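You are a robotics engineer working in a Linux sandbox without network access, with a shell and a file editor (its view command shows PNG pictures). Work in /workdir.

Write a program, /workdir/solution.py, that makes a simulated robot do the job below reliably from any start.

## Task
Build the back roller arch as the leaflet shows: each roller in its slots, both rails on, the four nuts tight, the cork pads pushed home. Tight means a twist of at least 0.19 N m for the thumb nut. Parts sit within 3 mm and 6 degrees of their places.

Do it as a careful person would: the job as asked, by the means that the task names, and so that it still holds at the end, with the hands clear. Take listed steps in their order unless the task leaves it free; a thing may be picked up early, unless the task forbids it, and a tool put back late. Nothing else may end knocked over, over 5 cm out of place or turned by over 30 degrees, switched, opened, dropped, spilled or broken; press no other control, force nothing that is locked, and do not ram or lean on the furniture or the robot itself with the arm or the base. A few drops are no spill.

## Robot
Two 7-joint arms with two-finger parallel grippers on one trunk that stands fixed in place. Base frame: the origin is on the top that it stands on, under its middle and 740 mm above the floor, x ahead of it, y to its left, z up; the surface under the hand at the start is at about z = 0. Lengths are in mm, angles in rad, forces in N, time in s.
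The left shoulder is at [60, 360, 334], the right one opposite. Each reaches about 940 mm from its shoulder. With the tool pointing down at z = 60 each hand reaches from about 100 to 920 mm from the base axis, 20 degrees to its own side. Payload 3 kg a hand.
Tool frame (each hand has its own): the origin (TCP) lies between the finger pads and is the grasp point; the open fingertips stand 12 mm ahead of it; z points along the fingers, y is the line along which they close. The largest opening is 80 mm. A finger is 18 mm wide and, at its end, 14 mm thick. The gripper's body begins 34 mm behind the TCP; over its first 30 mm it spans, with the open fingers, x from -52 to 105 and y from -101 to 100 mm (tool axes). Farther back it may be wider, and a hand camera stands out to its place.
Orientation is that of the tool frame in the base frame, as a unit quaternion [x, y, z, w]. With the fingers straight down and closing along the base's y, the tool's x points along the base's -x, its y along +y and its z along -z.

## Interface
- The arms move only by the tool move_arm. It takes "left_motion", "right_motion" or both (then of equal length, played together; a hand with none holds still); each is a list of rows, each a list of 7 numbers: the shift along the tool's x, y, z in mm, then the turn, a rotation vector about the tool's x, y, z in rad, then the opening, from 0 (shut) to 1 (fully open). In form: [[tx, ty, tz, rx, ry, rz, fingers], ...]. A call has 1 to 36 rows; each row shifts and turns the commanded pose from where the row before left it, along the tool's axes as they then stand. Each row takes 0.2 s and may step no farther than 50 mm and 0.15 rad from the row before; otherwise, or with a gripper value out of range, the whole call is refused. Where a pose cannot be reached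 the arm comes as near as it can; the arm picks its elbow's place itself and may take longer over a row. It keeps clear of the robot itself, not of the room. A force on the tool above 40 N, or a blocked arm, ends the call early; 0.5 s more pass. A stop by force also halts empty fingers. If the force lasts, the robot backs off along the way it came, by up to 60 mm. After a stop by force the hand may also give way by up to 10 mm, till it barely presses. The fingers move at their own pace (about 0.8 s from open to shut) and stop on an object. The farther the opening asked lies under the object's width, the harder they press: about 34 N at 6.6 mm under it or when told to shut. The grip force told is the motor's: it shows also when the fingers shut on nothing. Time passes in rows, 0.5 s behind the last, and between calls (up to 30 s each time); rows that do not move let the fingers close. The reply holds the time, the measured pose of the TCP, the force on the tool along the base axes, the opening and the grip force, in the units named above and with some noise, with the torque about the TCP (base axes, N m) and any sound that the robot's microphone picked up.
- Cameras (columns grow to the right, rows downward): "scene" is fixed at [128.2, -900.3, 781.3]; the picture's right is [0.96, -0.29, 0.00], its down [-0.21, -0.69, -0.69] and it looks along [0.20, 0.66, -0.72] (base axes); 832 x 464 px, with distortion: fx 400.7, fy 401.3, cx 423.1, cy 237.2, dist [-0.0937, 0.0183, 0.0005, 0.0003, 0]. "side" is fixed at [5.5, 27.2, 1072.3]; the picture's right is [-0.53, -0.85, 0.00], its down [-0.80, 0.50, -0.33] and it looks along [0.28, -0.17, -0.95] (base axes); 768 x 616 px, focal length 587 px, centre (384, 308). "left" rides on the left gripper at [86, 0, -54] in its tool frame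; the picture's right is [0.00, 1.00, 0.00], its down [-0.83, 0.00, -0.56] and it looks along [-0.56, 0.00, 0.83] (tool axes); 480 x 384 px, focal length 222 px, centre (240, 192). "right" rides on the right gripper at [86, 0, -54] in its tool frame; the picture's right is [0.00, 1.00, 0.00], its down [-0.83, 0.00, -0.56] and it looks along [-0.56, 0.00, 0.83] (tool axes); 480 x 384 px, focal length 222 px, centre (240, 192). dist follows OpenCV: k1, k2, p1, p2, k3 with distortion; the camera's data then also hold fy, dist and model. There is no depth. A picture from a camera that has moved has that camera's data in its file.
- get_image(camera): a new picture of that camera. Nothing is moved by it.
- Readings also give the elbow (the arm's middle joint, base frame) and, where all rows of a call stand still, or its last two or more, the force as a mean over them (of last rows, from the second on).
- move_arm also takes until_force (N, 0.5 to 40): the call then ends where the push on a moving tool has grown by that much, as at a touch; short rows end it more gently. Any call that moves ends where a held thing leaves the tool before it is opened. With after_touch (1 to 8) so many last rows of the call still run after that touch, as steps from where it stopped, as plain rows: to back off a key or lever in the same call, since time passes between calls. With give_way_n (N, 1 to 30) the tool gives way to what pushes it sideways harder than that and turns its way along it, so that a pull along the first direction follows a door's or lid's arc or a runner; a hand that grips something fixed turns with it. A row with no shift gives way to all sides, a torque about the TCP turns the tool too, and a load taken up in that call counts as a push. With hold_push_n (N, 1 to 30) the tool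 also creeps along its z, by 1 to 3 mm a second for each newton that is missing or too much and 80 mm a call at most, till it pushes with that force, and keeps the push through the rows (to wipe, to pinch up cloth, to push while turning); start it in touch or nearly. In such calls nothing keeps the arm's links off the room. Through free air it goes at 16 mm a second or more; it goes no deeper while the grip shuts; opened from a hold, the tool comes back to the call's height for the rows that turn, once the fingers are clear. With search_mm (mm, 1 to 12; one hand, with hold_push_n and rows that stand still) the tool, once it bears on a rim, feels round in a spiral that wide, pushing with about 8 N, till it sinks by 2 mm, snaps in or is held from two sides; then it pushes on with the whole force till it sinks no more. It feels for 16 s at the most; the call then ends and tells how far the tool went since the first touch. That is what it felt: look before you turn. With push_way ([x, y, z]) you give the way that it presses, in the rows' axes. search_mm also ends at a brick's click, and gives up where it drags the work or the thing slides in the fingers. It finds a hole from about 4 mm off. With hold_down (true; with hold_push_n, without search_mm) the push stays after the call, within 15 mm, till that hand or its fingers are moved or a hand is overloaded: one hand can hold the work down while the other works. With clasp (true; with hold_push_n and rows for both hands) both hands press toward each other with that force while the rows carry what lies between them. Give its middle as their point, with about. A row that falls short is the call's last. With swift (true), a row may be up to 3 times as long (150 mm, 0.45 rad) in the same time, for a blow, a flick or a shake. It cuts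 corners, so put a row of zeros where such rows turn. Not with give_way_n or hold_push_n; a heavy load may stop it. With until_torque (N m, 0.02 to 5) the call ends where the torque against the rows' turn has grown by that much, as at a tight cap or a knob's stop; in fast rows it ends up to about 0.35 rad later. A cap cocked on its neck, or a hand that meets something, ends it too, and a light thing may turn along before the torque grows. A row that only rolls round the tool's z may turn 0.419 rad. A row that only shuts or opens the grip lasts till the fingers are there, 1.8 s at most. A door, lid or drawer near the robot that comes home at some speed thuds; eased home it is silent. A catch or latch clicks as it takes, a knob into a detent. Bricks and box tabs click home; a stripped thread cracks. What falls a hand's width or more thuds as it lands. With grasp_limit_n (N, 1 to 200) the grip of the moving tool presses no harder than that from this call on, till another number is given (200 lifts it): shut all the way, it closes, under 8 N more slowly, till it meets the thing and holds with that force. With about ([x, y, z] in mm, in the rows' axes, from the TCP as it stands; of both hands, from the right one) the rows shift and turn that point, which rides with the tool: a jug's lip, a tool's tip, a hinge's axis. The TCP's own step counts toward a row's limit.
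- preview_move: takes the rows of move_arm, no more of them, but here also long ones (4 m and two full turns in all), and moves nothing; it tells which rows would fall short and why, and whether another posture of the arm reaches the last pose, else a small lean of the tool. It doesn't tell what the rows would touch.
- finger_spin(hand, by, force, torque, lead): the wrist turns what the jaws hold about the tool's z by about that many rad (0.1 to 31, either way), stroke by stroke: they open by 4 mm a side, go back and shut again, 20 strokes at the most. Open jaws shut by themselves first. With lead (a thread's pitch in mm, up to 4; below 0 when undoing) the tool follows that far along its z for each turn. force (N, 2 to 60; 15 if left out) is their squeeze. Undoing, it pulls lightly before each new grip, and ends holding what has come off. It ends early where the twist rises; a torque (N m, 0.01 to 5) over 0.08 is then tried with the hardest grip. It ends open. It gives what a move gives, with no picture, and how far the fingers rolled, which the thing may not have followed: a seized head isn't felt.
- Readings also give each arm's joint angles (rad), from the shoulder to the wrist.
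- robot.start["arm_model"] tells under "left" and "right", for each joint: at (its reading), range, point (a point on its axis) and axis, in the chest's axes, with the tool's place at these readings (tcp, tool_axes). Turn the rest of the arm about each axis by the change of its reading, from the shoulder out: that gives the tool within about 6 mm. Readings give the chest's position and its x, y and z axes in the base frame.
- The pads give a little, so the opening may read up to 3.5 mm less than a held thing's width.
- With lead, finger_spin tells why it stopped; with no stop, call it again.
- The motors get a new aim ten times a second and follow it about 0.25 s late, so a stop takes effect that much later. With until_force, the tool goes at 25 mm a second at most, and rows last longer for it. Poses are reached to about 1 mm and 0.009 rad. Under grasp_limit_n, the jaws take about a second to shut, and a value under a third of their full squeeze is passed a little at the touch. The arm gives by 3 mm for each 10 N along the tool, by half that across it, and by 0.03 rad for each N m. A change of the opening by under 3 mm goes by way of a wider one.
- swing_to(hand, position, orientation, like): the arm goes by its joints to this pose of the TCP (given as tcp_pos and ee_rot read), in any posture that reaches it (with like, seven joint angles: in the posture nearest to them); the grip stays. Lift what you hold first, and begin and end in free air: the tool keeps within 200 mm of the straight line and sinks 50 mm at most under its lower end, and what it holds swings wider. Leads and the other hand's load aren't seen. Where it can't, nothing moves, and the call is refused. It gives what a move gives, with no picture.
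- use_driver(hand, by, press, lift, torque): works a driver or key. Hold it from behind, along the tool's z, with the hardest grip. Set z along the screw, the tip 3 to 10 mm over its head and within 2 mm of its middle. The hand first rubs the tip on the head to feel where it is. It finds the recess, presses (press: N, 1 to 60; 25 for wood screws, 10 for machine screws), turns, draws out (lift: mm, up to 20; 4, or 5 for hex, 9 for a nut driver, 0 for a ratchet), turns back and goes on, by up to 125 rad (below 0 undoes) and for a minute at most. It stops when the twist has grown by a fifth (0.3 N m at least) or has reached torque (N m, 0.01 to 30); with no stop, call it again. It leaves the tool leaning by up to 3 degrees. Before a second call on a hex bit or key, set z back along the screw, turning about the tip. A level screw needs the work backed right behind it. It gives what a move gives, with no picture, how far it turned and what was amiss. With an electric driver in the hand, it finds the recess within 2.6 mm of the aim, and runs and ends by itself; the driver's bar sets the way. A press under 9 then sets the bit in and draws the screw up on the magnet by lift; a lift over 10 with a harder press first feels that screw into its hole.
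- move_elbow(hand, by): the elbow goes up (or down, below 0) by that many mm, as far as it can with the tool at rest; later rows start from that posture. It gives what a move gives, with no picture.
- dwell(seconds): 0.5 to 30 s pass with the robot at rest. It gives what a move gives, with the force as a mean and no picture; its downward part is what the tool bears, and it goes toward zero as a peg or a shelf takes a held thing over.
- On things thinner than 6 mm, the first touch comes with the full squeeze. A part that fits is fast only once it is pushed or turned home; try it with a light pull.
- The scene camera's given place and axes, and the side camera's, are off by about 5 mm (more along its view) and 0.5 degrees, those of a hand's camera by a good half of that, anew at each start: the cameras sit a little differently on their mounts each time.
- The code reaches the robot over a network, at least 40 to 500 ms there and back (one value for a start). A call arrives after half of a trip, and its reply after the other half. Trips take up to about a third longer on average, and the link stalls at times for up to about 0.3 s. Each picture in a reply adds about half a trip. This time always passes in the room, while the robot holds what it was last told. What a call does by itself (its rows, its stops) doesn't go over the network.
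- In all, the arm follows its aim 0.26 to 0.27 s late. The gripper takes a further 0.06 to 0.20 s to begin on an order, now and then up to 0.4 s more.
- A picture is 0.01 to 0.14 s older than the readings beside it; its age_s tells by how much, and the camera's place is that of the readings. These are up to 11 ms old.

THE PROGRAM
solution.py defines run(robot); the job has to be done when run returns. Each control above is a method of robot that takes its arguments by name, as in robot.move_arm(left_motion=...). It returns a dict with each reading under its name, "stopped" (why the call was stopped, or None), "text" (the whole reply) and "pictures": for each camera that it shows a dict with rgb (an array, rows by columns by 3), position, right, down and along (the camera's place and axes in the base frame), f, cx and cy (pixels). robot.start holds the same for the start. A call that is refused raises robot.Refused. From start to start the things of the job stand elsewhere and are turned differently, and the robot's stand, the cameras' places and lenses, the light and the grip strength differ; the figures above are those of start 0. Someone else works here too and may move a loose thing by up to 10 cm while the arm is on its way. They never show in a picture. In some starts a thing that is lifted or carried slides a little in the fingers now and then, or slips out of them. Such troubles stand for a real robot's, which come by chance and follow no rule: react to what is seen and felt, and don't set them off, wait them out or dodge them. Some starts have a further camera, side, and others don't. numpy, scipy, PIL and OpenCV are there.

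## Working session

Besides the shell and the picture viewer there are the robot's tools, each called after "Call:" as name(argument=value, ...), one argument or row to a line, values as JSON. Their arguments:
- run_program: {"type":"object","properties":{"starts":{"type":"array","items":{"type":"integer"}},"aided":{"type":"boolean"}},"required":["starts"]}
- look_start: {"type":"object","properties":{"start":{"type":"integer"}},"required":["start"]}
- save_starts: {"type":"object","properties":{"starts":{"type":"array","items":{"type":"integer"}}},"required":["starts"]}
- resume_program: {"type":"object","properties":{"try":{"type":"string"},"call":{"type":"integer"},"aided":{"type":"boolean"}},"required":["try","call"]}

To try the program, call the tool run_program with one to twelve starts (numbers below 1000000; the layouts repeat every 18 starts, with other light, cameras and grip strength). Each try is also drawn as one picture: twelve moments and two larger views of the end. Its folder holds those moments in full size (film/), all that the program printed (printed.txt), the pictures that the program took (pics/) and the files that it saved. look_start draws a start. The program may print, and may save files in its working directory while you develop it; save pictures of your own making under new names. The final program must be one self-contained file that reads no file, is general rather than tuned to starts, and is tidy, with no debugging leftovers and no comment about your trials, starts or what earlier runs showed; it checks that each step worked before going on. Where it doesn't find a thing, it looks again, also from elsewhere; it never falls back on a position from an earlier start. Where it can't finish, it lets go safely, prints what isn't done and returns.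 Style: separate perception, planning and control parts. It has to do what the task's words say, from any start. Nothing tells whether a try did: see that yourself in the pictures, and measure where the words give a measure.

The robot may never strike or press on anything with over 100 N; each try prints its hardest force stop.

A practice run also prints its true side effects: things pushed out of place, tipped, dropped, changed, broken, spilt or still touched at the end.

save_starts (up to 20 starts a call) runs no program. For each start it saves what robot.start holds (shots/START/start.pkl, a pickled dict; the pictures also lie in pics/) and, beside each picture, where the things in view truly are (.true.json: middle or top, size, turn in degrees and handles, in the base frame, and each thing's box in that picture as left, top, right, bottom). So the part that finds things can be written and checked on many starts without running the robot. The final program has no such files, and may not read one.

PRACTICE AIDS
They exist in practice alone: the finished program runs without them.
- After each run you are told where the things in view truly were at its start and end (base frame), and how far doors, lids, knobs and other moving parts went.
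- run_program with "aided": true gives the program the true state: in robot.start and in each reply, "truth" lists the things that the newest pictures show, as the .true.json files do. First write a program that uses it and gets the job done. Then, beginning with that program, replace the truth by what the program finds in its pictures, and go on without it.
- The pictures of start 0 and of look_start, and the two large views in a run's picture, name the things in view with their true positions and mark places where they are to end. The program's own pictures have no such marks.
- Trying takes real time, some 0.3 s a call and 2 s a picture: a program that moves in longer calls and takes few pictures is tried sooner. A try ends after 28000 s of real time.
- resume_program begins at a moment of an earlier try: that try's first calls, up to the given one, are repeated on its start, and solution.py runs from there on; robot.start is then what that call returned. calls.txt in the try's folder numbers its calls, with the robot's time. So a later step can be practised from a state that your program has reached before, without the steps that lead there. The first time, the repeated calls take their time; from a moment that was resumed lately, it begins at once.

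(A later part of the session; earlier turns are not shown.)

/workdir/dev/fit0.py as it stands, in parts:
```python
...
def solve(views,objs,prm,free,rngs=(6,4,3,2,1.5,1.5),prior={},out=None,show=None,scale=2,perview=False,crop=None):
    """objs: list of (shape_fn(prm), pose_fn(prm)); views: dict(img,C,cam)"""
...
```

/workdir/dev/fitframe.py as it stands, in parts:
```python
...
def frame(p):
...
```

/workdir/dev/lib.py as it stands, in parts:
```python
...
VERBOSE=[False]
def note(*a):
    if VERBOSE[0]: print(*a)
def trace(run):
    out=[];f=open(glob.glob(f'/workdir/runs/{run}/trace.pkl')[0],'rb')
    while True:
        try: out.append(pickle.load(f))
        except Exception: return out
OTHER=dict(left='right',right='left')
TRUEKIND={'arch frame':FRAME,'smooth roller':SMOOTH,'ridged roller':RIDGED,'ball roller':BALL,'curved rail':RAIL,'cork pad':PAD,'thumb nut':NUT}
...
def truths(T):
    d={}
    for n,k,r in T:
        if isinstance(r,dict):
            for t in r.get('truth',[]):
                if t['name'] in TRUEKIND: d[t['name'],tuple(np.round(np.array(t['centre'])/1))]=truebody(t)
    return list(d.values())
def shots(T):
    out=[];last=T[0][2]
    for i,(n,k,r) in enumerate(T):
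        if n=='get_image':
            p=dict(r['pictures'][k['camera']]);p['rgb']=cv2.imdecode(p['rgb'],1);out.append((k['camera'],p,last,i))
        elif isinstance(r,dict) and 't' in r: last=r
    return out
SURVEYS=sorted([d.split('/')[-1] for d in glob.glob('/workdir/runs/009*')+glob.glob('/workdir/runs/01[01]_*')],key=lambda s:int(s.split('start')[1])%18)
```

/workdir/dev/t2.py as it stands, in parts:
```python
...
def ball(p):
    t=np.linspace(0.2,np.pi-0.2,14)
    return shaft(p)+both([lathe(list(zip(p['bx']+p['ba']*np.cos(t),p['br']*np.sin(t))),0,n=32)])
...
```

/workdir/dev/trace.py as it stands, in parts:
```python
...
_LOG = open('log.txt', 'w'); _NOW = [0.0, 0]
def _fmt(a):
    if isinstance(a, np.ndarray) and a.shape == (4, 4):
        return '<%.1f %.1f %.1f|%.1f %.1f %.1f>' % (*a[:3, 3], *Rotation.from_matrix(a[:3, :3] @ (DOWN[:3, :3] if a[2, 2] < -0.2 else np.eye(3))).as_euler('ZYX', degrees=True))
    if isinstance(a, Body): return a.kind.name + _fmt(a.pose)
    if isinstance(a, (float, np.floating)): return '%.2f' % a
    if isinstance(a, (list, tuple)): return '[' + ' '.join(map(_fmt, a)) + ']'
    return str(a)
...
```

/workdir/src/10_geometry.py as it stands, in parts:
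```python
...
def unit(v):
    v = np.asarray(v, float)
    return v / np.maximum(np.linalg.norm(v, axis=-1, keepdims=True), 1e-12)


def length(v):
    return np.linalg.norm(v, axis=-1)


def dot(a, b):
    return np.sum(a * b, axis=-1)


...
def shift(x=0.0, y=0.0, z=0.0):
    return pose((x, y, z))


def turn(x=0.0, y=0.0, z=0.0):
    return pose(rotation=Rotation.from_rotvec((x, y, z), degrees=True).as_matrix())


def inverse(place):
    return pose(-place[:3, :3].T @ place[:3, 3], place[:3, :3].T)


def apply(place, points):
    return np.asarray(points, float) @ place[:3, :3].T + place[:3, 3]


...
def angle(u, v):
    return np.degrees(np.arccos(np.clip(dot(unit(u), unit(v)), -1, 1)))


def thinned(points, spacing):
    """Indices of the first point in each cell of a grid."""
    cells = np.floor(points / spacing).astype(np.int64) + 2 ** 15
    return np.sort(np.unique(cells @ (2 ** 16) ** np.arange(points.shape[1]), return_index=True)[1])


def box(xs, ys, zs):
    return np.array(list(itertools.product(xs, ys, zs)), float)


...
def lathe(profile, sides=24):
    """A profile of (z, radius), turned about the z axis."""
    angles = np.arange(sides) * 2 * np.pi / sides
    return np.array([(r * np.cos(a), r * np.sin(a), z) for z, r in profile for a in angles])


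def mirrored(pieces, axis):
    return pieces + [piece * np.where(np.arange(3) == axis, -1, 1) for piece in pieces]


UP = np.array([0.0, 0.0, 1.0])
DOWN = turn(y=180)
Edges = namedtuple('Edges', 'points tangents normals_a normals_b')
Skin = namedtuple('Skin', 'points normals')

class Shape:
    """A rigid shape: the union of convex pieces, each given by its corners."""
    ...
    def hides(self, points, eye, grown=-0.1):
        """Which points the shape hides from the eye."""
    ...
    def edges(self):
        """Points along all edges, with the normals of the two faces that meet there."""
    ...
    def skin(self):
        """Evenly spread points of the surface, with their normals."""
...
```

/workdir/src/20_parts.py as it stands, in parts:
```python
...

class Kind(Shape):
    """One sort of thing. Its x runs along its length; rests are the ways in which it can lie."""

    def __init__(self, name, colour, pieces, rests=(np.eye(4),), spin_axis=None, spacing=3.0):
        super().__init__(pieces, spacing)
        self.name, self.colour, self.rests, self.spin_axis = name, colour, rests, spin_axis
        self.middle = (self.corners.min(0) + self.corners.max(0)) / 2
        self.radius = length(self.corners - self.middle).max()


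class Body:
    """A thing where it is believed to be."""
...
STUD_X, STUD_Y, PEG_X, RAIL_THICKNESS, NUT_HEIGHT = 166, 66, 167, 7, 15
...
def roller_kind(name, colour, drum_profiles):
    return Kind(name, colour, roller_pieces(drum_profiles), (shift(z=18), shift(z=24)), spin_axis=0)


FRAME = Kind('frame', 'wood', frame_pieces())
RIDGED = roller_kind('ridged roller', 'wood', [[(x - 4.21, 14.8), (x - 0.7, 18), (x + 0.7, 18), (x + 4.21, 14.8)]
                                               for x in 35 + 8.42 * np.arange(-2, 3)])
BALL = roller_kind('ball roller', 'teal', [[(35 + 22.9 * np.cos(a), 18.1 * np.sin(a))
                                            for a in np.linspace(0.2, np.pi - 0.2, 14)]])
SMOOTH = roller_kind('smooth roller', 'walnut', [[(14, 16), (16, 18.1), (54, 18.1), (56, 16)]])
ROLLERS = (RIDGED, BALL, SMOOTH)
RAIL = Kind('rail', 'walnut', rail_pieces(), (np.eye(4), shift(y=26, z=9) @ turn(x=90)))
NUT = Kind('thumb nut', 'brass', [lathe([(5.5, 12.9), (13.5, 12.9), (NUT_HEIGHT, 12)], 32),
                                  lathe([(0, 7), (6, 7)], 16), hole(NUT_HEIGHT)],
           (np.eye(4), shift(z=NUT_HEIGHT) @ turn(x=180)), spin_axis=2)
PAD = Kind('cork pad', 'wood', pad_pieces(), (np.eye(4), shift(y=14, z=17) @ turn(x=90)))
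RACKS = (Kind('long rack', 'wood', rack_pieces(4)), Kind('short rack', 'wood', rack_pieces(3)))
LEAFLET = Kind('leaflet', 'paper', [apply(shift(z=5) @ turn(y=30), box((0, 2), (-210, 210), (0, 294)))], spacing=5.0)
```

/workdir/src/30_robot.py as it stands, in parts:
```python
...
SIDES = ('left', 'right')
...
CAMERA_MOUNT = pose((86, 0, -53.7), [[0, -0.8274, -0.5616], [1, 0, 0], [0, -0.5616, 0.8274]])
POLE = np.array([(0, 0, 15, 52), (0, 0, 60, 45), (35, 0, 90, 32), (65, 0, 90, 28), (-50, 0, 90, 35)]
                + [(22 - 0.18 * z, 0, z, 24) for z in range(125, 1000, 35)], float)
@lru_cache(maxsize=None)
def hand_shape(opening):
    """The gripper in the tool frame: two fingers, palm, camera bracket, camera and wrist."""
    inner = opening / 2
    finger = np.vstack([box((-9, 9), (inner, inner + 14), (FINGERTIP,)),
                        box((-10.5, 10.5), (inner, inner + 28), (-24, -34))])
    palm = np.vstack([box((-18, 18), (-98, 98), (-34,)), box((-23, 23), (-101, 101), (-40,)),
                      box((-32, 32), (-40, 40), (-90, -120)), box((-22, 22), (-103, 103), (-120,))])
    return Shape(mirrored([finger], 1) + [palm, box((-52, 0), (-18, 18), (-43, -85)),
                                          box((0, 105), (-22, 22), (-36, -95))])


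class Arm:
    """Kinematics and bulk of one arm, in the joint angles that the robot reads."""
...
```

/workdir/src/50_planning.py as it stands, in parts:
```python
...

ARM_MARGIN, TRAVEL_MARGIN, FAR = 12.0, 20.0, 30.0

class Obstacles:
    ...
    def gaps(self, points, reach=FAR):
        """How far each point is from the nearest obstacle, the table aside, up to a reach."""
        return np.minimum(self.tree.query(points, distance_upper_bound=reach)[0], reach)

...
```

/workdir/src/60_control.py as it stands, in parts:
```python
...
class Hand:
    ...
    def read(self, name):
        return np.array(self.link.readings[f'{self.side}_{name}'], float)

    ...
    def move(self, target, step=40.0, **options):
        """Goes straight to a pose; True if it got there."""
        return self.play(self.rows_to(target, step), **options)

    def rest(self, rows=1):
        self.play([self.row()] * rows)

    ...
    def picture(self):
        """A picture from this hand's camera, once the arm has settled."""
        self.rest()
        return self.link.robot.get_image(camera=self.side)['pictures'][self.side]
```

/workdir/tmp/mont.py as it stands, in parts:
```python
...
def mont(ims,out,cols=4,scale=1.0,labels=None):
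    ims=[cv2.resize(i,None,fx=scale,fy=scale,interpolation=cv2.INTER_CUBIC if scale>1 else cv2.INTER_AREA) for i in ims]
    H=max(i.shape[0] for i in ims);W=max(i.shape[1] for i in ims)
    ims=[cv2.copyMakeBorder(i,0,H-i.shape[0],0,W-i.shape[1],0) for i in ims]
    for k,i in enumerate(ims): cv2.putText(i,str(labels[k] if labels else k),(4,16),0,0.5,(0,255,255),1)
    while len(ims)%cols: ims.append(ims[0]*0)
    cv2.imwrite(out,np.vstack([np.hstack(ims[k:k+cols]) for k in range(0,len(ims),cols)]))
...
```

View /workdir/tmp/m.png

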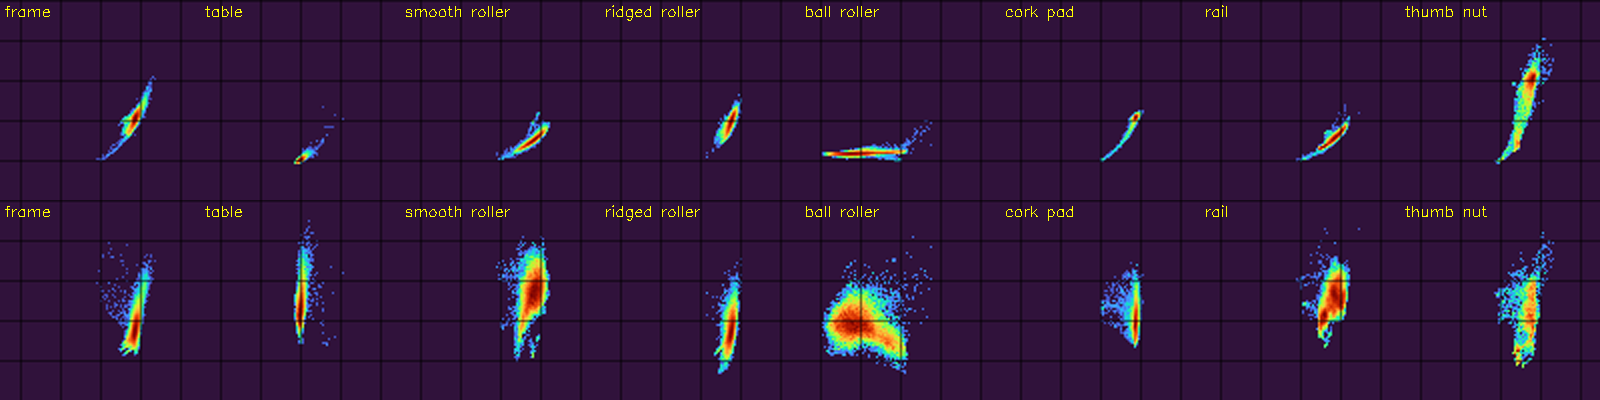

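```bash
cd /workdir && python3 - <<'E'
s=open('src/20_parts.py').read()
s=s.replace('''class Kind(Shape):
    """One sort of thing. Its x runs along its length; rests are the ways in which it can lie."""

    def __init__(self, name, colour, pieces, rests=(np.eye(4),), spin_axis=None, spacing=3.0):''','''Rest = namedtuple('Rest', 'pose period')


class Kind(Shape):
    """One sort of thing, with x along its length.

    Its rests are the ways in which it can lie, each with the turn after which it looks the same again.
    """

    def __init__(self, name, colour, pieces, rests=(Rest(np.eye(4), 180),), spin_axis=None, spacing=3.0):''')
s=s.replace("(shift(z=18), shift(z=24)), spin_axis=0)","(Rest(shift(z=18), 180),), spin_axis=0)")
s=s.replace("(np.eye(4), shift(y=26, z=9) @ turn(x=90))","(Rest(np.eye(4), 180), Rest(shift(y=26, z=9) @ turn(x=90), 360))")
s=s.replace("(np.eye(4), shift(z=NUT_HEIGHT) @ turn(x=180))","(Rest(np.eye(4), 1), Rest(shift(z=NUT_HEIGHT) @ turn(x=180), 1))")
s=s.replace("(np.eye(4), shift(y=14, z=17) @ turn(x=90))","(Rest(np.eye(4), 180), Rest(shift(y=14, z=17) @ turn(x=90), 360))")
open('src/20_parts.py','w').write(s)
E
cat > src/40_perception.py <<'E'

# ======================================================================================
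# Perception: pictures
# ======================================================================================

# Each material is a streak in the plane of log(red / green) and log(blue / green), counted from the table's colour.
COLOURS = {'table': ((-0.04, 0.03), (0.07, -0.05)), 'paper': ((0.18, -0.12), (0.26, -0.22)),
           'walnut': ((0.32, -0.16), (0.58, -0.39)), 'wood': ((0.33, -0.35), (0.55, -0.75)),
           'brass': ((0.18, -0.33), (0.42, -1.2)), 'teal': ((-0.18, -0.08), (-1.0, -0.08))}


def chroma(image):
    logs = np.log(cv2.GaussianBlur(image, (0, 0), 0.7) + 10)
    return np.dstack([logs[..., 0] - logs[..., 1], logs[..., 2] - logs[..., 1]])


class Camera:
    """What is known of one hand camera: how it sits on the hand and which tint it gives the table."""

    def __init__(self):
        self.mount, self.tints = CAMERA_MOUNT, []

    def learn_tint(self, image):
        tints = chroma(image)[::4, ::4].reshape(-1, 2)
        bluish = tints[(tints[:, 1] - tints[:, 0] > 0.12) & (tints[:, 0] > -0.45)]
        if len(bluish) > len(tints) / 10:
            self.tints.append(np.median(bluish, axis=0))

    @property
    def tint(self):
        return np.median(self.tints or [(-0.2, 0.13)], axis=0).astype(np.float32)


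class View:
    """One picture of a hand camera, with the pose it was taken from and the robot's own parts in it."""

    def __init__(self, camera, picture, position, gap, robot_balls):
        axes = np.column_stack([picture['right'], picture['down'], picture['along']])
        self.tool = pose(position, Rotation.from_matrix(axes @ CAMERA_MOUNT[:3, :3].T).as_matrix())
        self.camera, self.image, self.robot_balls = camera, picture['rgb'].astype(np.float32), robot_balls
        self.focal, self.centre = picture['f'], np.array([picture['cx'], picture['cy']]) - 0.5
        self.hand = Body(hand_shape(round(gap), fingers_only=True), self.tool)
        camera.learn_tint(self.image)

    @property
    def pose(self):
        return self.tool @ self.camera.mount

    @property
    def eye(self):
        return self.pose[:3, 3]

    def project(self, points):
        local = apply(inverse(self.pose), points)
        return local[:, :2] / np.maximum(local[:, 2:], 0.1) * self.focal + self.centre

    def from_plane(self, origin, cell):
        """The homography from the cells (column along y, row along x) of a level grid to pixels."""
        lens = np.array([[self.focal, 0, self.centre[0]], [0, self.focal, self.centre[1]], [0, 0, 1]])
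        return lens @ inverse(self.pose)[:3] @ np.column_stack([(0, cell, 0, 0), (cell, 0, 0, 0), (*origin, 1)])

    @cached_property
    def colours(self):
        """For each material, how likely each pixel shows it."""
        tints, weights = chroma(self.image) - self.camera.tint, {}
        for name, ends in COLOURS.items():
            start, end = np.float32(ends)
            along = np.clip((tints - start) @ (end - start) / dot(end - start, end - start), 0, 1)
            off = tints - start - along[..., None] * (end - start)
            weights[name] = 1 / (1 + (off[..., 0] ** 2 + off[..., 1] ** 2) / 0.04 ** 2) ** 3
        total = sum(weights.values()) + 3e-4
        return {name: weight / total for name, weight in weights.items()}

    def paint(self, cover, pieces):
        """Paints convex pieces into a map that tells for each pixel up to which height things are hidden."""
        cover, to_camera = cover.copy(), inverse(self.pose)
        fresh = np.full_like(cover, -FAR)
        for piece in sorted(pieces, key=lambda corners: corners[:, 2].max()):
            local = apply(to_camera, piece)
            ahead, behind = local[local[:, 2] > 5], local[local[:, 2] <= 5][:, None]
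            cut = behind + (ahead - behind) * ((5 - behind[..., 2:]) / (ahead - behind)[..., 2:])
            local = np.vstack([ahead, cut.reshape(-1, 3)])
            if len(local):
                outline = np.round(local[:, :2] / local[:, 2:] * self.focal + self.centre).astype(np.int32)
                cv2.fillConvexPoly(fresh, cv2.convexHull(outline), float(piece[:, 2].max()))
        return np.maximum(cover, cv2.dilate(fresh, np.ones((3, 3))))

    @cached_property
    def robot_cover(self):
        globe = lathe([(np.cos(a), np.sin(a)) for a in np.linspace(0.2, np.pi - 0.2, 7)], 12) * 1.05
        return self.paint(np.full(self.image.shape[:2], -FAR, np.float32),
                          [ball[:3] + ball[3] * globe for ball in self.robot_balls])

    def cover(self, bodies):
        return self.paint(self.robot_cover, [apply(body.pose, piece) for body in [self.hand, *bodies]
                                             for piece in body.kind.pieces])

    def sees(self, points, bodies):
        """Which points are in the picture and hidden neither by the robot nor by the bodies."""
        pixels = np.round(self.project(points)).astype(int)
        seen = np.all((pixels > 2) & (pixels < np.array(self.image.shape[1::-1]) - 3), axis=1)
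        seen[seen] = points[seen, 2] > self.robot_cover[pixels[seen, 1], pixels[seen, 0]]
        seen[seen] = ~self.hand.hides(points[seen], self.eye, grown=0.8)
        for body in bodies:
            seen[seen] = ~body.hides(points[seen], self.eye)
        return seen

    def edge_offsets(self, pixels, normals, reach):
        """How far along each normal the likeliest edge lies, in pixels, and how strong it is."""
        step = 0.25 if reach < 5 else 0.5
        offsets = np.arange(-reach - 2, reach + 2.01, step)
        profiles = 0
        for aside in (-0.8, 0, 0.8):
            at = (pixels + aside * normals[:, ::-1] * (1, -1))[:, None] + offsets[:, None] * normals[:, None]
            profiles += cv2.remap(self.image, np.float32(at), None, cv2.INTER_LINEAR, borderMode=cv2.BORDER_REPLICATE)
        slopes = length(ndimage.gaussian_filter1d(profiles / 3, 0.6 / step, axis=1, order=1)) / step
        before, here, after, offsets = slopes[:, :-2], slopes[:, 1:-1], slopes[:, 2:], offsets[1:-1]
        peaks = (here >= before) & (here > after) & (np.abs(offsets) <= reach)
        best = np.arange(len(pixels)), np.argmax(peaks * np.sqrt(here) * np.exp(-(offsets / reach) ** 2), axis=1)
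        fine = 0.5 * (before - after)[best] / np.minimum((before + after - 2 * here)[best], -1e-6)
        return offsets[best[1]] + step * np.clip(fine, -1, 1), (peaks * here)[best]


# ======================================================================================
# Perception: measuring a thing by its edges
# ======================================================================================

# How far a thing may be from its guess: mm along x, y, z, then degrees about them.
ON_TABLE = (30, 30, 0.02, 0.01, 0.01, 20)
LEVEL = (30, 30, 5, 0.05, 0.05, 20)
ANYHOW = (10, 10, 10, 8, 8, 8)
Match = namedtuple('Match', 'points gradients offsets weights')
Fit = namedtuple('Fit', 'body support colour spread')


def outline(body, view, others):
    """Indices of the body's edge points that show as edges in the view."""
    points, _, normals_a, normals_b = body.kind.edges
    rays = apply(inverse(body.pose), view.eye) - points
    front_a, front_b = dot(rays, normals_a) > 0, dot(rays, normals_b) > 0
    some = np.flatnonzero((front_a != front_b) | (front_a & front_b & (dot(normals_a, normals_b) < 0.6)))
    return some[view.sees(apply(body.pose, points[some]), [body, *others])]


def match_edges(body, view, some, reach):
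    """For some edge points of a body: how many pixels off they are, and how that changes as they move."""
    camera = view.pose
    points = apply(body.pose, body.kind.edges.points[some])
    local = apply(inverse(camera), points)
    tangents = body.kind.edges.tangents[some] @ (camera[:3, :3].T @ body.pose[:3, :3]).T
    flat = local[:, :2] / local[:, 2:]
    along = (tangents[:, :2] - flat * tangents[:, 2:]) * view.focal / local[:, 2:]
    normals = unit(along[:, ::-1] * (1, -1))
    offsets, strengths = view.edge_offsets(view.project(points), normals, reach)
    gradients = np.c_[normals, -dot(normals, flat)] * view.focal / local[:, 2:] @ camera[:3, :3].T
    scale = np.minimum(1, 1.5 / length(gradients))
    return Match(points, gradients * scale[:, None], offsets * scale, np.clip((strengths - 3) / 9, 0, 1))


def twist_rows(match, about):
    """How the offsets answer to a small shift and turn along the axes of a pose."""
    moments = np.cross(match.points - about[:3, 3], match.gradients) * np.pi / 180
    return np.hstack([match.gradients @ about[:3, :3], moments @ about[:3, :3]])


def twisted(twist):
    return shift(*twist[:3]) @ turn(*twist[3:])


def robust_step(rows, offsets, weights, reach, so_far, leeway):
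    """The change of the unknowns that best explains the offsets, outliers aside."""
    step, stiffness = np.zeros(len(so_far)), 1 / np.square(leeway)
    for tolerance in np.linspace(reach / 1.5, max(0.3, reach / 5), 5):
        trusted = rows.T * (weights / (1 + ((offsets - rows @ step) / tolerance) ** 2) ** 2)
        step = np.linalg.solve(trusted @ rows + np.diag(stiffness), trusted @ offsets - stiffness * so_far)
    return step


def colour_share(body, views, others):
    """How much of the body's visible surface has its colour; None if hardly any of it is in view."""
    points, normals = body.kind.skin
    some = thinned(points, body.kind.radius / 8)
    points, normals = apply(body.pose, points[some]), normals[some] @ body.pose[:3, :3].T
    shares = []
    for view in views:
        facing = points[(angle(normals, view.eye - points) < 60) & (normals[:, 2] > 0.3)]
        columns, rows = np.round(view.project(facing[view.sees(facing, [body, *others])])).astype(int).T
        shares.extend(view.colours[body.kind.colour][rows, columns])
    return np.mean(shares) if len(shares) >= 5 else None


def fit(kind, guess, views, others, leeway=ON_TABLE, axes=np.eye(3), reach=5.0):
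    """Moves a thing from a guess until its edges lie on those in the pictures.

    The support is the share of its edges that were found, for the direction of movement where that is least;
    the spread is how far its farthest point could be off, in mm.
    """
    body, so_far = Body(kind, guess), np.zeros(6)
    about = pose(body.middle, axes)
    for count, span in enumerate(np.geomspace(reach, 1.5, 4).tolist() + [1.5]):
        if count in (0, 2):
            shown = [(view, some) for view in views for some in [outline(body, view, others)] if len(some) > 4]
        if not shown:
            return Fit(Body(kind, guess), 0.0, None, np.inf)
        match = Match(*map(np.concatenate, zip(*[match_edges(body, view, some, span) for view, some in shown])))
        rows = twist_rows(match, about)
        step = robust_step(rows, match.offsets, match.weights, span, so_far, leeway)
        so_far += step
        body.pose = about @ twisted(so_far) @ inverse(about) @ guess
    found = np.minimum(1, 3 * match.weights) * np.exp(-((match.offsets - rows @ step) / 0.7) ** 2)
    per_mm = np.repeat([1, 180 / np.pi / kind.radius], 3)
    rows, free = rows * per_mm, np.array(leeway) > 1
    sure, expected = (rows.T * found) @ rows, rows.T @ rows
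    support = (sure.diagonal()[free] + 0.3) / (expected.diagonal()[free] + 0.3)
    sure += np.diag(np.square(per_mm / leeway))
    if kind.spin_axis is not None:
        spin = np.r_[0, 0, 0, body.pose[:3, kind.spin_axis] @ axes]
        sure += 100 * np.outer(spin, spin)
    return Fit(body, support.min(), colour_share(body, views, others), np.linalg.eigvalsh(sure)[0] ** -0.5)


def calibrate(frame, views, others):
    """Corrects the cameras' mounts, and the frame's pose, until all views agree on the frame."""
    cameras = list(dict.fromkeys(view.camera for view in views))
    leeway = np.r_[ON_TABLE, np.tile((3, 3, 3, 0.4, 0.4, 0.4), len(cameras))]
    so_far = np.zeros(len(leeway))
    shown = [(view, some) for view in views for some in [outline(frame, view, others)] if len(some) > 4]
    for reach in (9, 7, 5, 4, 3, 2, 1.5, 1.5):
        matches, blocks = [match_edges(frame, view, some, reach) for view, some in shown], []
        for (view, _), match in zip(shown, matches):
            blocks.append([twist_rows(match, frame.pose)]
                          + [-twist_rows(match, view.pose) * (camera is view.camera) for camera in cameras])
        match = Match(*map(np.concatenate, zip(*matches)))
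        step = robust_step(np.block(blocks), match.offsets, match.weights, reach, so_far, leeway)
        so_far += step
        frame.pose = frame.pose @ twisted(step[:6])
        for camera, twist in zip(cameras, step[6:].reshape(-1, 6)):
            camera.mount = camera.mount @ twisted(twist)


# ======================================================================================
# Perception: searching the table
# ======================================================================================

WHOLE_TABLE = ((-60, -1050), (780, 690))
CELL, LAYER = 3.0, 6.0


class Sweep:
    """Level maps of an area at any height, each pieced together from what several views show there."""

    def __init__(self, views, area, others, cell=CELL):
        self.origin, self.cell = np.array(area[0], float), cell
        self.size = ((np.array(area[1]) - self.origin) / cell).astype(int)
        self.xs, self.ys = (np.float32(start + cell * np.arange(count)) for start, count in zip(self.origin, self.size))
        self.views = [(view, view.cover(others)) for view in views]

    def warps(self, colour, z):
        """For each view: the map of a colour, the map of the hidden heights, and each cell's depth in the view."""
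        for view, cover in self.views:
            maps = cv2.warpPerspective(cv2.merge([view.colours[colour], cover]), view.from_plane((*self.origin, z), self.cell),
                                       self.size[::-1], flags=cv2.INTER_LINEAR | cv2.WARP_INVERSE_MAP, borderValue=(0, 1e4))
            a, b, c, d = np.float32(inverse(view.pose)[2])
            yield maps[..., 0], maps[..., 1], (a * self.xs + c * z + d)[:, None] + b * self.ys

    def layer(self, colour, z):
        """How surely each cell shows the colour in all views that see it."""
        total, weights = 0, 0
        for shown, cover, depth in self.warps(colour, z):
            weight = ((cover < z) & (depth > 30)) * (200 / np.maximum(depth, 200)) ** 3
            total, weights = total + weight * shown, weights + weight
        return np.float32((total + 0.004) / (weights + 0.01)) ** 2

    def guesses(self, kind, rest, count):
        """The poses at which the thing's top and its surroundings best match the maps, with their scores."""
        points, weights = template(kind, rest.pose)
        levels, border = np.round(points[:, 2] / LAYER), int(length(points[:, :2]).max() / self.cell) + 1
        layers = {level: np.pad(self.layer(kind.colour, level * LAYER), border) for level in set(levels)}
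        best, best_yaw = np.full(self.size, -1, np.float32), np.zeros(self.size)
        for yaw in np.arange(0, rest.period, min(10, np.degrees(6 / kind.radius))):
            cells = np.round(apply(turn(z=yaw), points)[:, :2] / self.cell).astype(int) + border
            score = np.zeros_like(best)
            for (i, j), level, weight in zip(cells, levels, weights):
                cv2.scaleAdd(layers[level][i:i + self.size[0], j:j + self.size[1]], weight, score, score)
            best_yaw[score > best], best = yaw, np.maximum(best, score)
        peaks = np.argwhere((best == ndimage.maximum_filter(best, 13)) & (best > 0.12))
        peaks = sorted(map(tuple, peaks), key=lambda peak: -best[peak])[:count]
        return [(best[i, j], shift(self.xs[i], self.ys[j]) @ turn(z=best_yaw[i, j]) @ rest.pose) for i, j in peaks]


def template(kind, rest):
    """Points on the top of a lying thing, with positive weights, and just beside it, with negative ones."""
    points = apply(rest, kind.cloud)
    origin = points[:, :2].min(0) - 4.5 * kind.spacing
    cells = ((points[:, :2] - origin) / kind.spacing).astype(int)
    heights = np.full(cells.max(0) + 5, -1.0)
    np.maximum.at(heights, tuple(cells.T), points[:, 2])
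    filled = ndimage.binary_closing(heights >= 0)
    nearest = ndimage.distance_transform_edt(heights < 0, return_distances=False, return_indices=True)
    away = ndimage.distance_transform_edt(~filled)
    groups = []
    for region in (ndimage.binary_erosion(filled), (away > 1.1) & (away < 2.3)):
        group = np.c_[origin + (np.argwhere(region) + 0.5) * kind.spacing, heights[tuple(nearest)][region]]
        groups.append(spread_out(group[group[:, 2] < 130], 50))
    return np.vstack(groups), np.repeat([1 / len(groups[0]), -1 / len(groups[1])], list(map(len, groups)))


def overlap(a, b):
    """Whether two bodies would take up the same room."""
    if length(a.middle - b.middle) > a.kind.radius + b.kind.radius:
        return False
    return np.mean(b.gaps(apply(a.pose, a.kind.skin.points[::5])) < -1) > 0.04


def nearest_views(views, point, count=5):
    """The nearest views that have the point well in the picture."""
    showing = [view for view in views if angle(view.pose[:3, 2], point - view.eye) < 55]
    return sorted(showing, key=lambda view: length(point - view.eye))[:count]


def quality(found):
    return found.support * min(1.0, (found.colour or 0) / 0.6)


def search(kind, views, others, count, area=WHOLE_TABLE):
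    """Up to count things of a kind that the views show in an area, apart from the bodies already known."""
    sweep, fits = Sweep(views, area, others), []
    for score, guess in sweep.guesses(kind, kind.rests[0], count + 4):
        found = fit(kind, guess, nearest_views(views, guess[:3, 3]), others, LEVEL if kind in ROLLERS else ON_TABLE)
        note('   cand', found.body, 'score', score, 'sup', found.support, 'col', found.colour, 'spr', found.spread)  # dev
        fits.append((score + quality(found), found))
    accepted = []
    for merit, found in sorted(fits, key=lambda pair: -pair[0]):
        if merit > 0.7 and not any(overlap(found.body, other) for other in [*others, *accepted]):
            accepted.append(found.body)
            found.body.merit = merit, found  # dev
    return accepted[:count]

E
python3 - <<'E'
s=open('/workdir/src/10_geometry.py').read()
s=s.replace('''def box(xs''','''def spread_out(points, count):
    """So many of the points, as far from each other as can be."""
    chosen, distances = [0], np.full(len(points), np.inf)
    while len(chosen) < min(count, len(points)):
        distances = np.minimum(distances, length(points - points[chosen[-1]]))
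        chosen.append(np.argmax(distances))
    return points[chosen]


def box(xs''')
s=s.replace("DOWN = turn(y=180)\n","DOWN = turn(y=180)\nFAR = 30.0\n")
open('/workdir/src/10_geometry.py','w').write(s)
s=open('/workdir/src/50_planning.py').read()
s=s.replace("ARM_MARGIN, TRAVEL_MARGIN, FAR = 12.0, 20.0, 30.0","ARM_MARGIN, TRAVEL_MARGIN = 12.0, 20.0")
open('/workdir/src/50_planning.py','w').write(s)
s=open('/workdir/src/30_robot.py').read()
s=s.replace("def hand_shape(opening):","def hand_shape(opening, fingers_only=False):").replace('''    return Shape(mirrored([finger], 1) + [palm, box((-52, 0), (-18, 18), (-43, -85)),
                                          box((0, 105), (-22, 22), (-36, -95))])''','''    body = [palm, box((-52, 0), (-18, 18), (-43, -85)), box((0, 105), (-22, 22), (-36, -95))]
    return Shape(mirrored([finger], 1) + ([] if fingers_only else body))''')
open('/workdir/src/30_robot.py','w').write(s)
E
cat >> dev/lib.py <<'E'
def mkviews(T,cams=None):
    st=T[0][2];arms={s:Arm(st['arm_model'][s],st['chest position']) for s in SIDES};cams=cams or {s:Camera() for s in SIDES};V=[]
    for s,p,last,i in shots(T):
        o=OTHER[s];A=arms[s]
        balls=np.vstack([POLE,A.base,arms[o].base,arms[o].balls(last[o+'_joint angles']),A.balls(last[s+'_joint angles'])[A.part_of_ball<5]])
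        v=View(cams[s],p,last[s+'_tcp_pos'],last[s+'_finger_gap'],balls);v.call=i;v.side=s;v.truth=T[i][2].get('truth');V.append(v)
    return V,cams,arms
def overlay(v,bodies,sc=2):
    im=cv2.resize(v.image[...,::-1].astype(np.uint8),None,fx=sc,fy=sc,interpolation=cv2.INTER_CUBIC)
    for b in bodies:
        some=outline(b,v,[o for o in bodies if o is not b])
        if len(some)<1: continue
        m=match_edges(b,v,some,1.5)
        for q,d,w in zip(v.project(m.points),m.offsets,m.weights):
            cv2.circle(im,tuple((((q+.5)*sc-.5)*16).round().astype(int)),8,(0,255,0) if w>0.2 and abs(d)<0.6 else (0,0,255),-1,16,4)
    return im
E
cd dev && cat > t11.py <<'E'
from lib import *
VERBOSE[0]=len(sys.argv)==2
for i in map(int,sys.argv[1:]):
    run=SURVEYS[i];T=trace(run);B=truths(T);t0=time.time();V,cams,arms=mkviews(T)
    known=search(FRAME,V,[],1);calibrate(known[0],V,[]);note(time.time()-t0)
    out=[]
    for k,n in((LEAFLET,1),(BALL,2),(SMOOTH,2),(RIDGED,3),(RACKS[0],1),(RACKS[1],1),(RAIL,2),(PAD,2),(NUT,4)):
        f=search(k,V,known,n);known+=f;note(k.name,time.time()-t0)
        out.append(k.name[:4]+('!!' if len(f)<n else '')+' '+' '.join('%.2f'%b.merit[0]+('/%.1f'%min(length(o.middle-b.middle) for o in B if o.kind is k) if k in TRUEKIND.values() else '') for b in f))
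    print(i,'%.2f/%.1f'%(known[0].merit[0],min(length(o.middle-known[0].middle) for o in B)),*out,'%.0fs'%(time.time()-t0),flush=True)
    pickle.dump(([(b.kind.name,b.pose) for b in known],{s:cams[s].mount for s in SIDES}),open(f'/workdir/tmp/scene{i}.pkl','wb'))
if VERBOSE[0]: mont([overlay(V[j],known,1.7) for j in(2,5,9,11)],'/workdir/tmp/m.png',2)
E
python3 - <<'E'
s=open('/workdir/dev/lib.py').read()
t=open('/workdir/dev/trace.py').read()
f=t[t.index('def _fmt'):t.index('def note')]
s=s.replace("def note(*a):\n    if VERBOSE[0]: print(*a)",f+"def note(*a):\n    if VERBOSE[0]: print(*map(_fmt,a))\ndef pr(*a): print(*map(_fmt,a),flush=True)")
open('/workdir/dev/lib.py','w').write("import os\nos.environ['OMP_NUM_THREADS']='1';os.environ['OPENBLAS_NUM_THREADS']='1'\n"+s+"cv2.setNumThreads(1)\n")
E
python3 t11.py 3
```

```text
   cand frame<325.7 -177.3 0.0|89.6 0.0 -0.0> score 0.54 sup 0.16 col 0.73 spr 0.06
   cand frame<320.8 -60.4 0.0|90.8 0.0 -0.0> score 0.34 sup 0.12 col 0.32 spr 0.09
   cand frame<321.5 -104.1 -0.0|91.3 -0.0 -0.0> score 0.34 sup 0.12 col 0.31 spr 0.08
   cand frame<321.8 -82.9 -0.0|91.1 -0.0 -0.0> score 0.34 sup 0.07 col 0.29 spr 0.09
   cand frame<323.8 -289.1 0.0|90.7 -0.0 -0.0> score 0.30 sup 0.10 col 0.38 spr 0.09
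2.83
   cand leaflet<520.5 -145.9 -0.0|1.3 -0.0 0.0> score 0.79 sup 0.90 col 0.83 spr 0.26
   cand leaflet<779.2 -707.7 -0.0|-179.4 -0.0 -0.0> score 0.71 sup 0.02 col None spr 1.87
   cand leaflet<777.9 -728.4 0.0|179.9 -0.0 -0.0> score 0.71 sup 0.02 col None spr 2.00
   cand leaflet<778.6 244.5 0.0|178.9 0.0 0.0> score 0.70 sup 0.15 col None spr 1.26
   cand leaflet<775.3 -534.0 -0.0|-177.8 -0.0 0.0> score 0.69 sup 0.20 col None spr 0.76
leaflet 4.56
   cand ball roller<269.5 -403.9 24.2|0.3 -0.0 0.0> score 0.76 sup 0.48 col 0.82 spr 0.39
   cand ball roller<181.7 58.9 23.8|0.4 -0.0 -0.0> score 0.71 sup 0.65 col 0.86 spr 0.31
   cand ball roller<94.4 -1041.8 18.4|12.6 0.0 -0.0> score 0.46 sup 0.10 col 0.53 spr 1.26
   cand ball roller<42.2 -1052.6 13.6|-0.2 -0.0 0.0> score 0.44 sup 0.11 col 0.60 spr 1.55
   cand ball roller<439.1 386.7 15.8|87.2 -0.0 0.0> score 0.39 sup 0.25 col 0.80 spr 0.69
   cand ball roller<445.7 343.8 15.5|98.2 -0.0 0.0> score 0.37 sup 0.21 col 0.88 spr 0.62
ball roller 5.22
   cand smooth roller<355.1 134.2 17.9|96.9 0.0 -0.0> score 0.62 sup 0.39 col 0.86 spr 0.29
   cand smooth roller<334.2 -633.2 18.2|1.0 0.0 -0.0> score 0.50 sup 0.58 col 0.83 spr 0.24
   cand smooth roller<477.7 -108.8 23.9|97.2 -0.0 0.0> score 0.42 sup 0.10 col 0.69 spr 0.86
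   cand smooth roller<477.7 -138.4 21.8|97.9 -0.0 0.0> score 0.42 sup 0.04 col 0.67 spr 1.00
   cand smooth roller<476.3 -250.1 16.3|88.9 -0.0 -0.0> score 0.41 sup 0.04 col 0.66 spr 1.08
   cand smooth roller<477.8 -182.3 23.1|97.0 -0.0 0.0> score 0.40 sup 0.03 col 0.69 spr 0.82
smooth roller 5.84
   cand ridged roller<285.7 236.8 18.2|85.9 -0.0 -0.0> score 0.69 sup 0.63 col 0.91 spr 0.12
   cand ridged roller<248.7 123.3 17.7|92.1 -0.0 -0.0> score 0.50 sup 0.23 col 0.74 spr 0.39
   cand ridged roller<344.3 -342.3 17.9|2.6 -0.0 -0.0> score 0.48 sup 0.19 col 0.95 spr 0.53
   cand ridged roller<341.5 -20.3 23.8|0.2 0.0 0.0> score 0.48 sup 0.22 col 0.92 spr 0.36
   cand ridged roller<311.0 -22.2 27.2|-2.8 0.0 -0.0> score 0.48 sup 0.15 col 0.92 spr 0.40
   cand ridged roller<245.6 97.1 20.0|81.1 0.0 0.0> score 0.47 sup 0.17 col 0.66 spr 0.42
   cand ridged roller<310.8 -341.5 21.1|8.7 0.0 0.0> score 0.47 sup 0.16 col 0.89 spr 0.40
ridged roller 6.68
   cand long rack<270.1 -488.5 0.0|90.2 -0.0 -0.0> score 0.60 sup 0.51 col 0.88 spr 0.09
   cand long rack<181.4 117.1 -0.0|90.3 0.0 -0.0> score 0.46 sup 0.24 col 0.53 spr 0.16
   cand long rack<270.3 -569.7 0.0|90.3 -0.0 0.0> score 0.39 sup 0.22 col 0.61 spr 0.16
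   cand long rack<269.7 -415.3 0.0|90.1 0.0 -0.0> score 0.38 sup 0.14 col 0.47 spr 0.14
   cand long rack<137.9 -489.2 0.0|90.3 -0.0 -0.0> score 0.27 sup 0.40 col 0.48 spr 0.19
long rack 7.47
   cand short rack<181.4 116.3 -0.0|90.1 -0.0 -0.0> score 0.53 sup 0.51 col 0.91 spr 0.13
   cand short rack<181.3 141.3 -0.0|90.2 -0.0 -0.0> score 0.29 sup 0.33 col 0.58 spr 0.18
   cand short rack<49.4 140.5 0.0|90.3 -0.0 0.0> score 0.29 sup 0.08 col 0.42 spr 0.52
   cand short rack<181.6 68.8 0.0|90.1 -0.0 0.0> score 0.28 sup 0.19 col 0.43 spr 0.21
   cand short rack<480.8 112.9 -0.0|-179.6 -0.0 -0.0> score 0.27 sup 0.23 col 0.55 spr 0.24
short rack 8.16
   cand rail<470.6 -205.4 0.0|87.2 0.0 0.0> score 0.89 sup 0.17 col 1.00 spr 0.14
   cand rail<197.8 -176.7 0.0|93.6 0.0 0.0> score 0.81 sup 0.19 col 0.94 spr 0.11
   cand rail<-49.6 -636.6 0.0|88.0 -0.0 -0.0> score 0.48 sup 0.04 col 0.91 spr 0.85
   cand rail<-56.5 -770.4 0.0|87.8 -0.0 0.0> score 0.36 sup 0.07 col 0.54 spr 0.43
   cand rail<-50.0 -131.5 -0.0|90.3 0.0 0.0> score 0.34 sup 0.04 col 0.88 spr 0.89
   cand rail<-49.6 -169.0 -0.0|89.9 0.0 0.0> score 0.33 sup 0.07 col 0.68 spr 0.89
rail 9.33
   cand cork pad<464.7 167.2 -0.0|103.1 -0.0 -0.0> score 0.80 sup 0.69 col 0.98 spr 0.38
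   cand cork pad<452.4 48.2 0.0|4.2 -0.0 0.0> score 0.78 sup 0.73 col 1.00 spr 0.21
   cand cork pad<294.1 -14.1 0.0|176.9 -0.0 0.0> score 0.52 sup 0.78 col 0.99 spr 0.51
   cand cork pad<296.2 -350.0 0.0|8.6 -0.0 0.0> score 0.52 sup 0.47 col 0.99 spr 0.59
   cand cork pad<357.6 -351.3 0.0|176.6 -0.0 -0.0> score 0.51 sup 0.74 col 1.00 spr 0.60
   cand cork pad<337.5 -14.6 0.0|0.8 0.0 -0.0> score 0.51 sup 0.95 col 0.99 spr 8.01
cork pad 9.89
   cand thumb nut<598.0 -406.4 0.0|2.1 -0.0 0.0> score 0.80 sup 0.67 col 0.92 spr 0.22
   cand thumb nut<589.0 -458.6 0.0|0.9 0.0 0.0> score 0.79 sup 0.68 col 0.95 spr 0.20
   cand thumb nut<423.4 -452.6 -0.0|-0.5 0.0 0.0> score 0.77 sup 0.62 col 0.90 spr 0.15
   cand thumb nut<416.2 -505.5 -0.0|0.0 0.0 0.0> score 0.74 sup 0.68 col 0.94 spr 0.18
   cand thumb nut<373.7 400.8 0.0|0.2 0.0 -0.0> score 0.72 sup 0.23 col 0.82 spr 0.33
   cand thumb nut<367.8 673.3 -0.0|0.0 0.0 0.0> score 0.34 sup 0.22 col 0.42 spr 0.77
   cand thumb nut<377.5 555.4 0.0|-0.5 0.0 -0.0> score 0.32 sup 0.17 col 0.39 spr 0.53
   cand thumb nut<375.6 446.4 -0.0|-0.1 -0.0 0.0> score 0.32 sup 0.20 col 0.44 spr 0.42
thumb nut 10.32
3 0.70/1.7 leaf 1.69 ball 1.37/0.4 1.24/0.5 smoo 1.08/0.8 1.00/0.9 ridg!! 1.31/0.4 0.73/119.7 long 1.10 shor!!  rail 1.06/0.6 1.00/0.7 cork 1.51/0.9 1.49/0.4 thum 1.48/0.6 1.48/0.6 1.42/0.7 1.40/0.8 10s
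```

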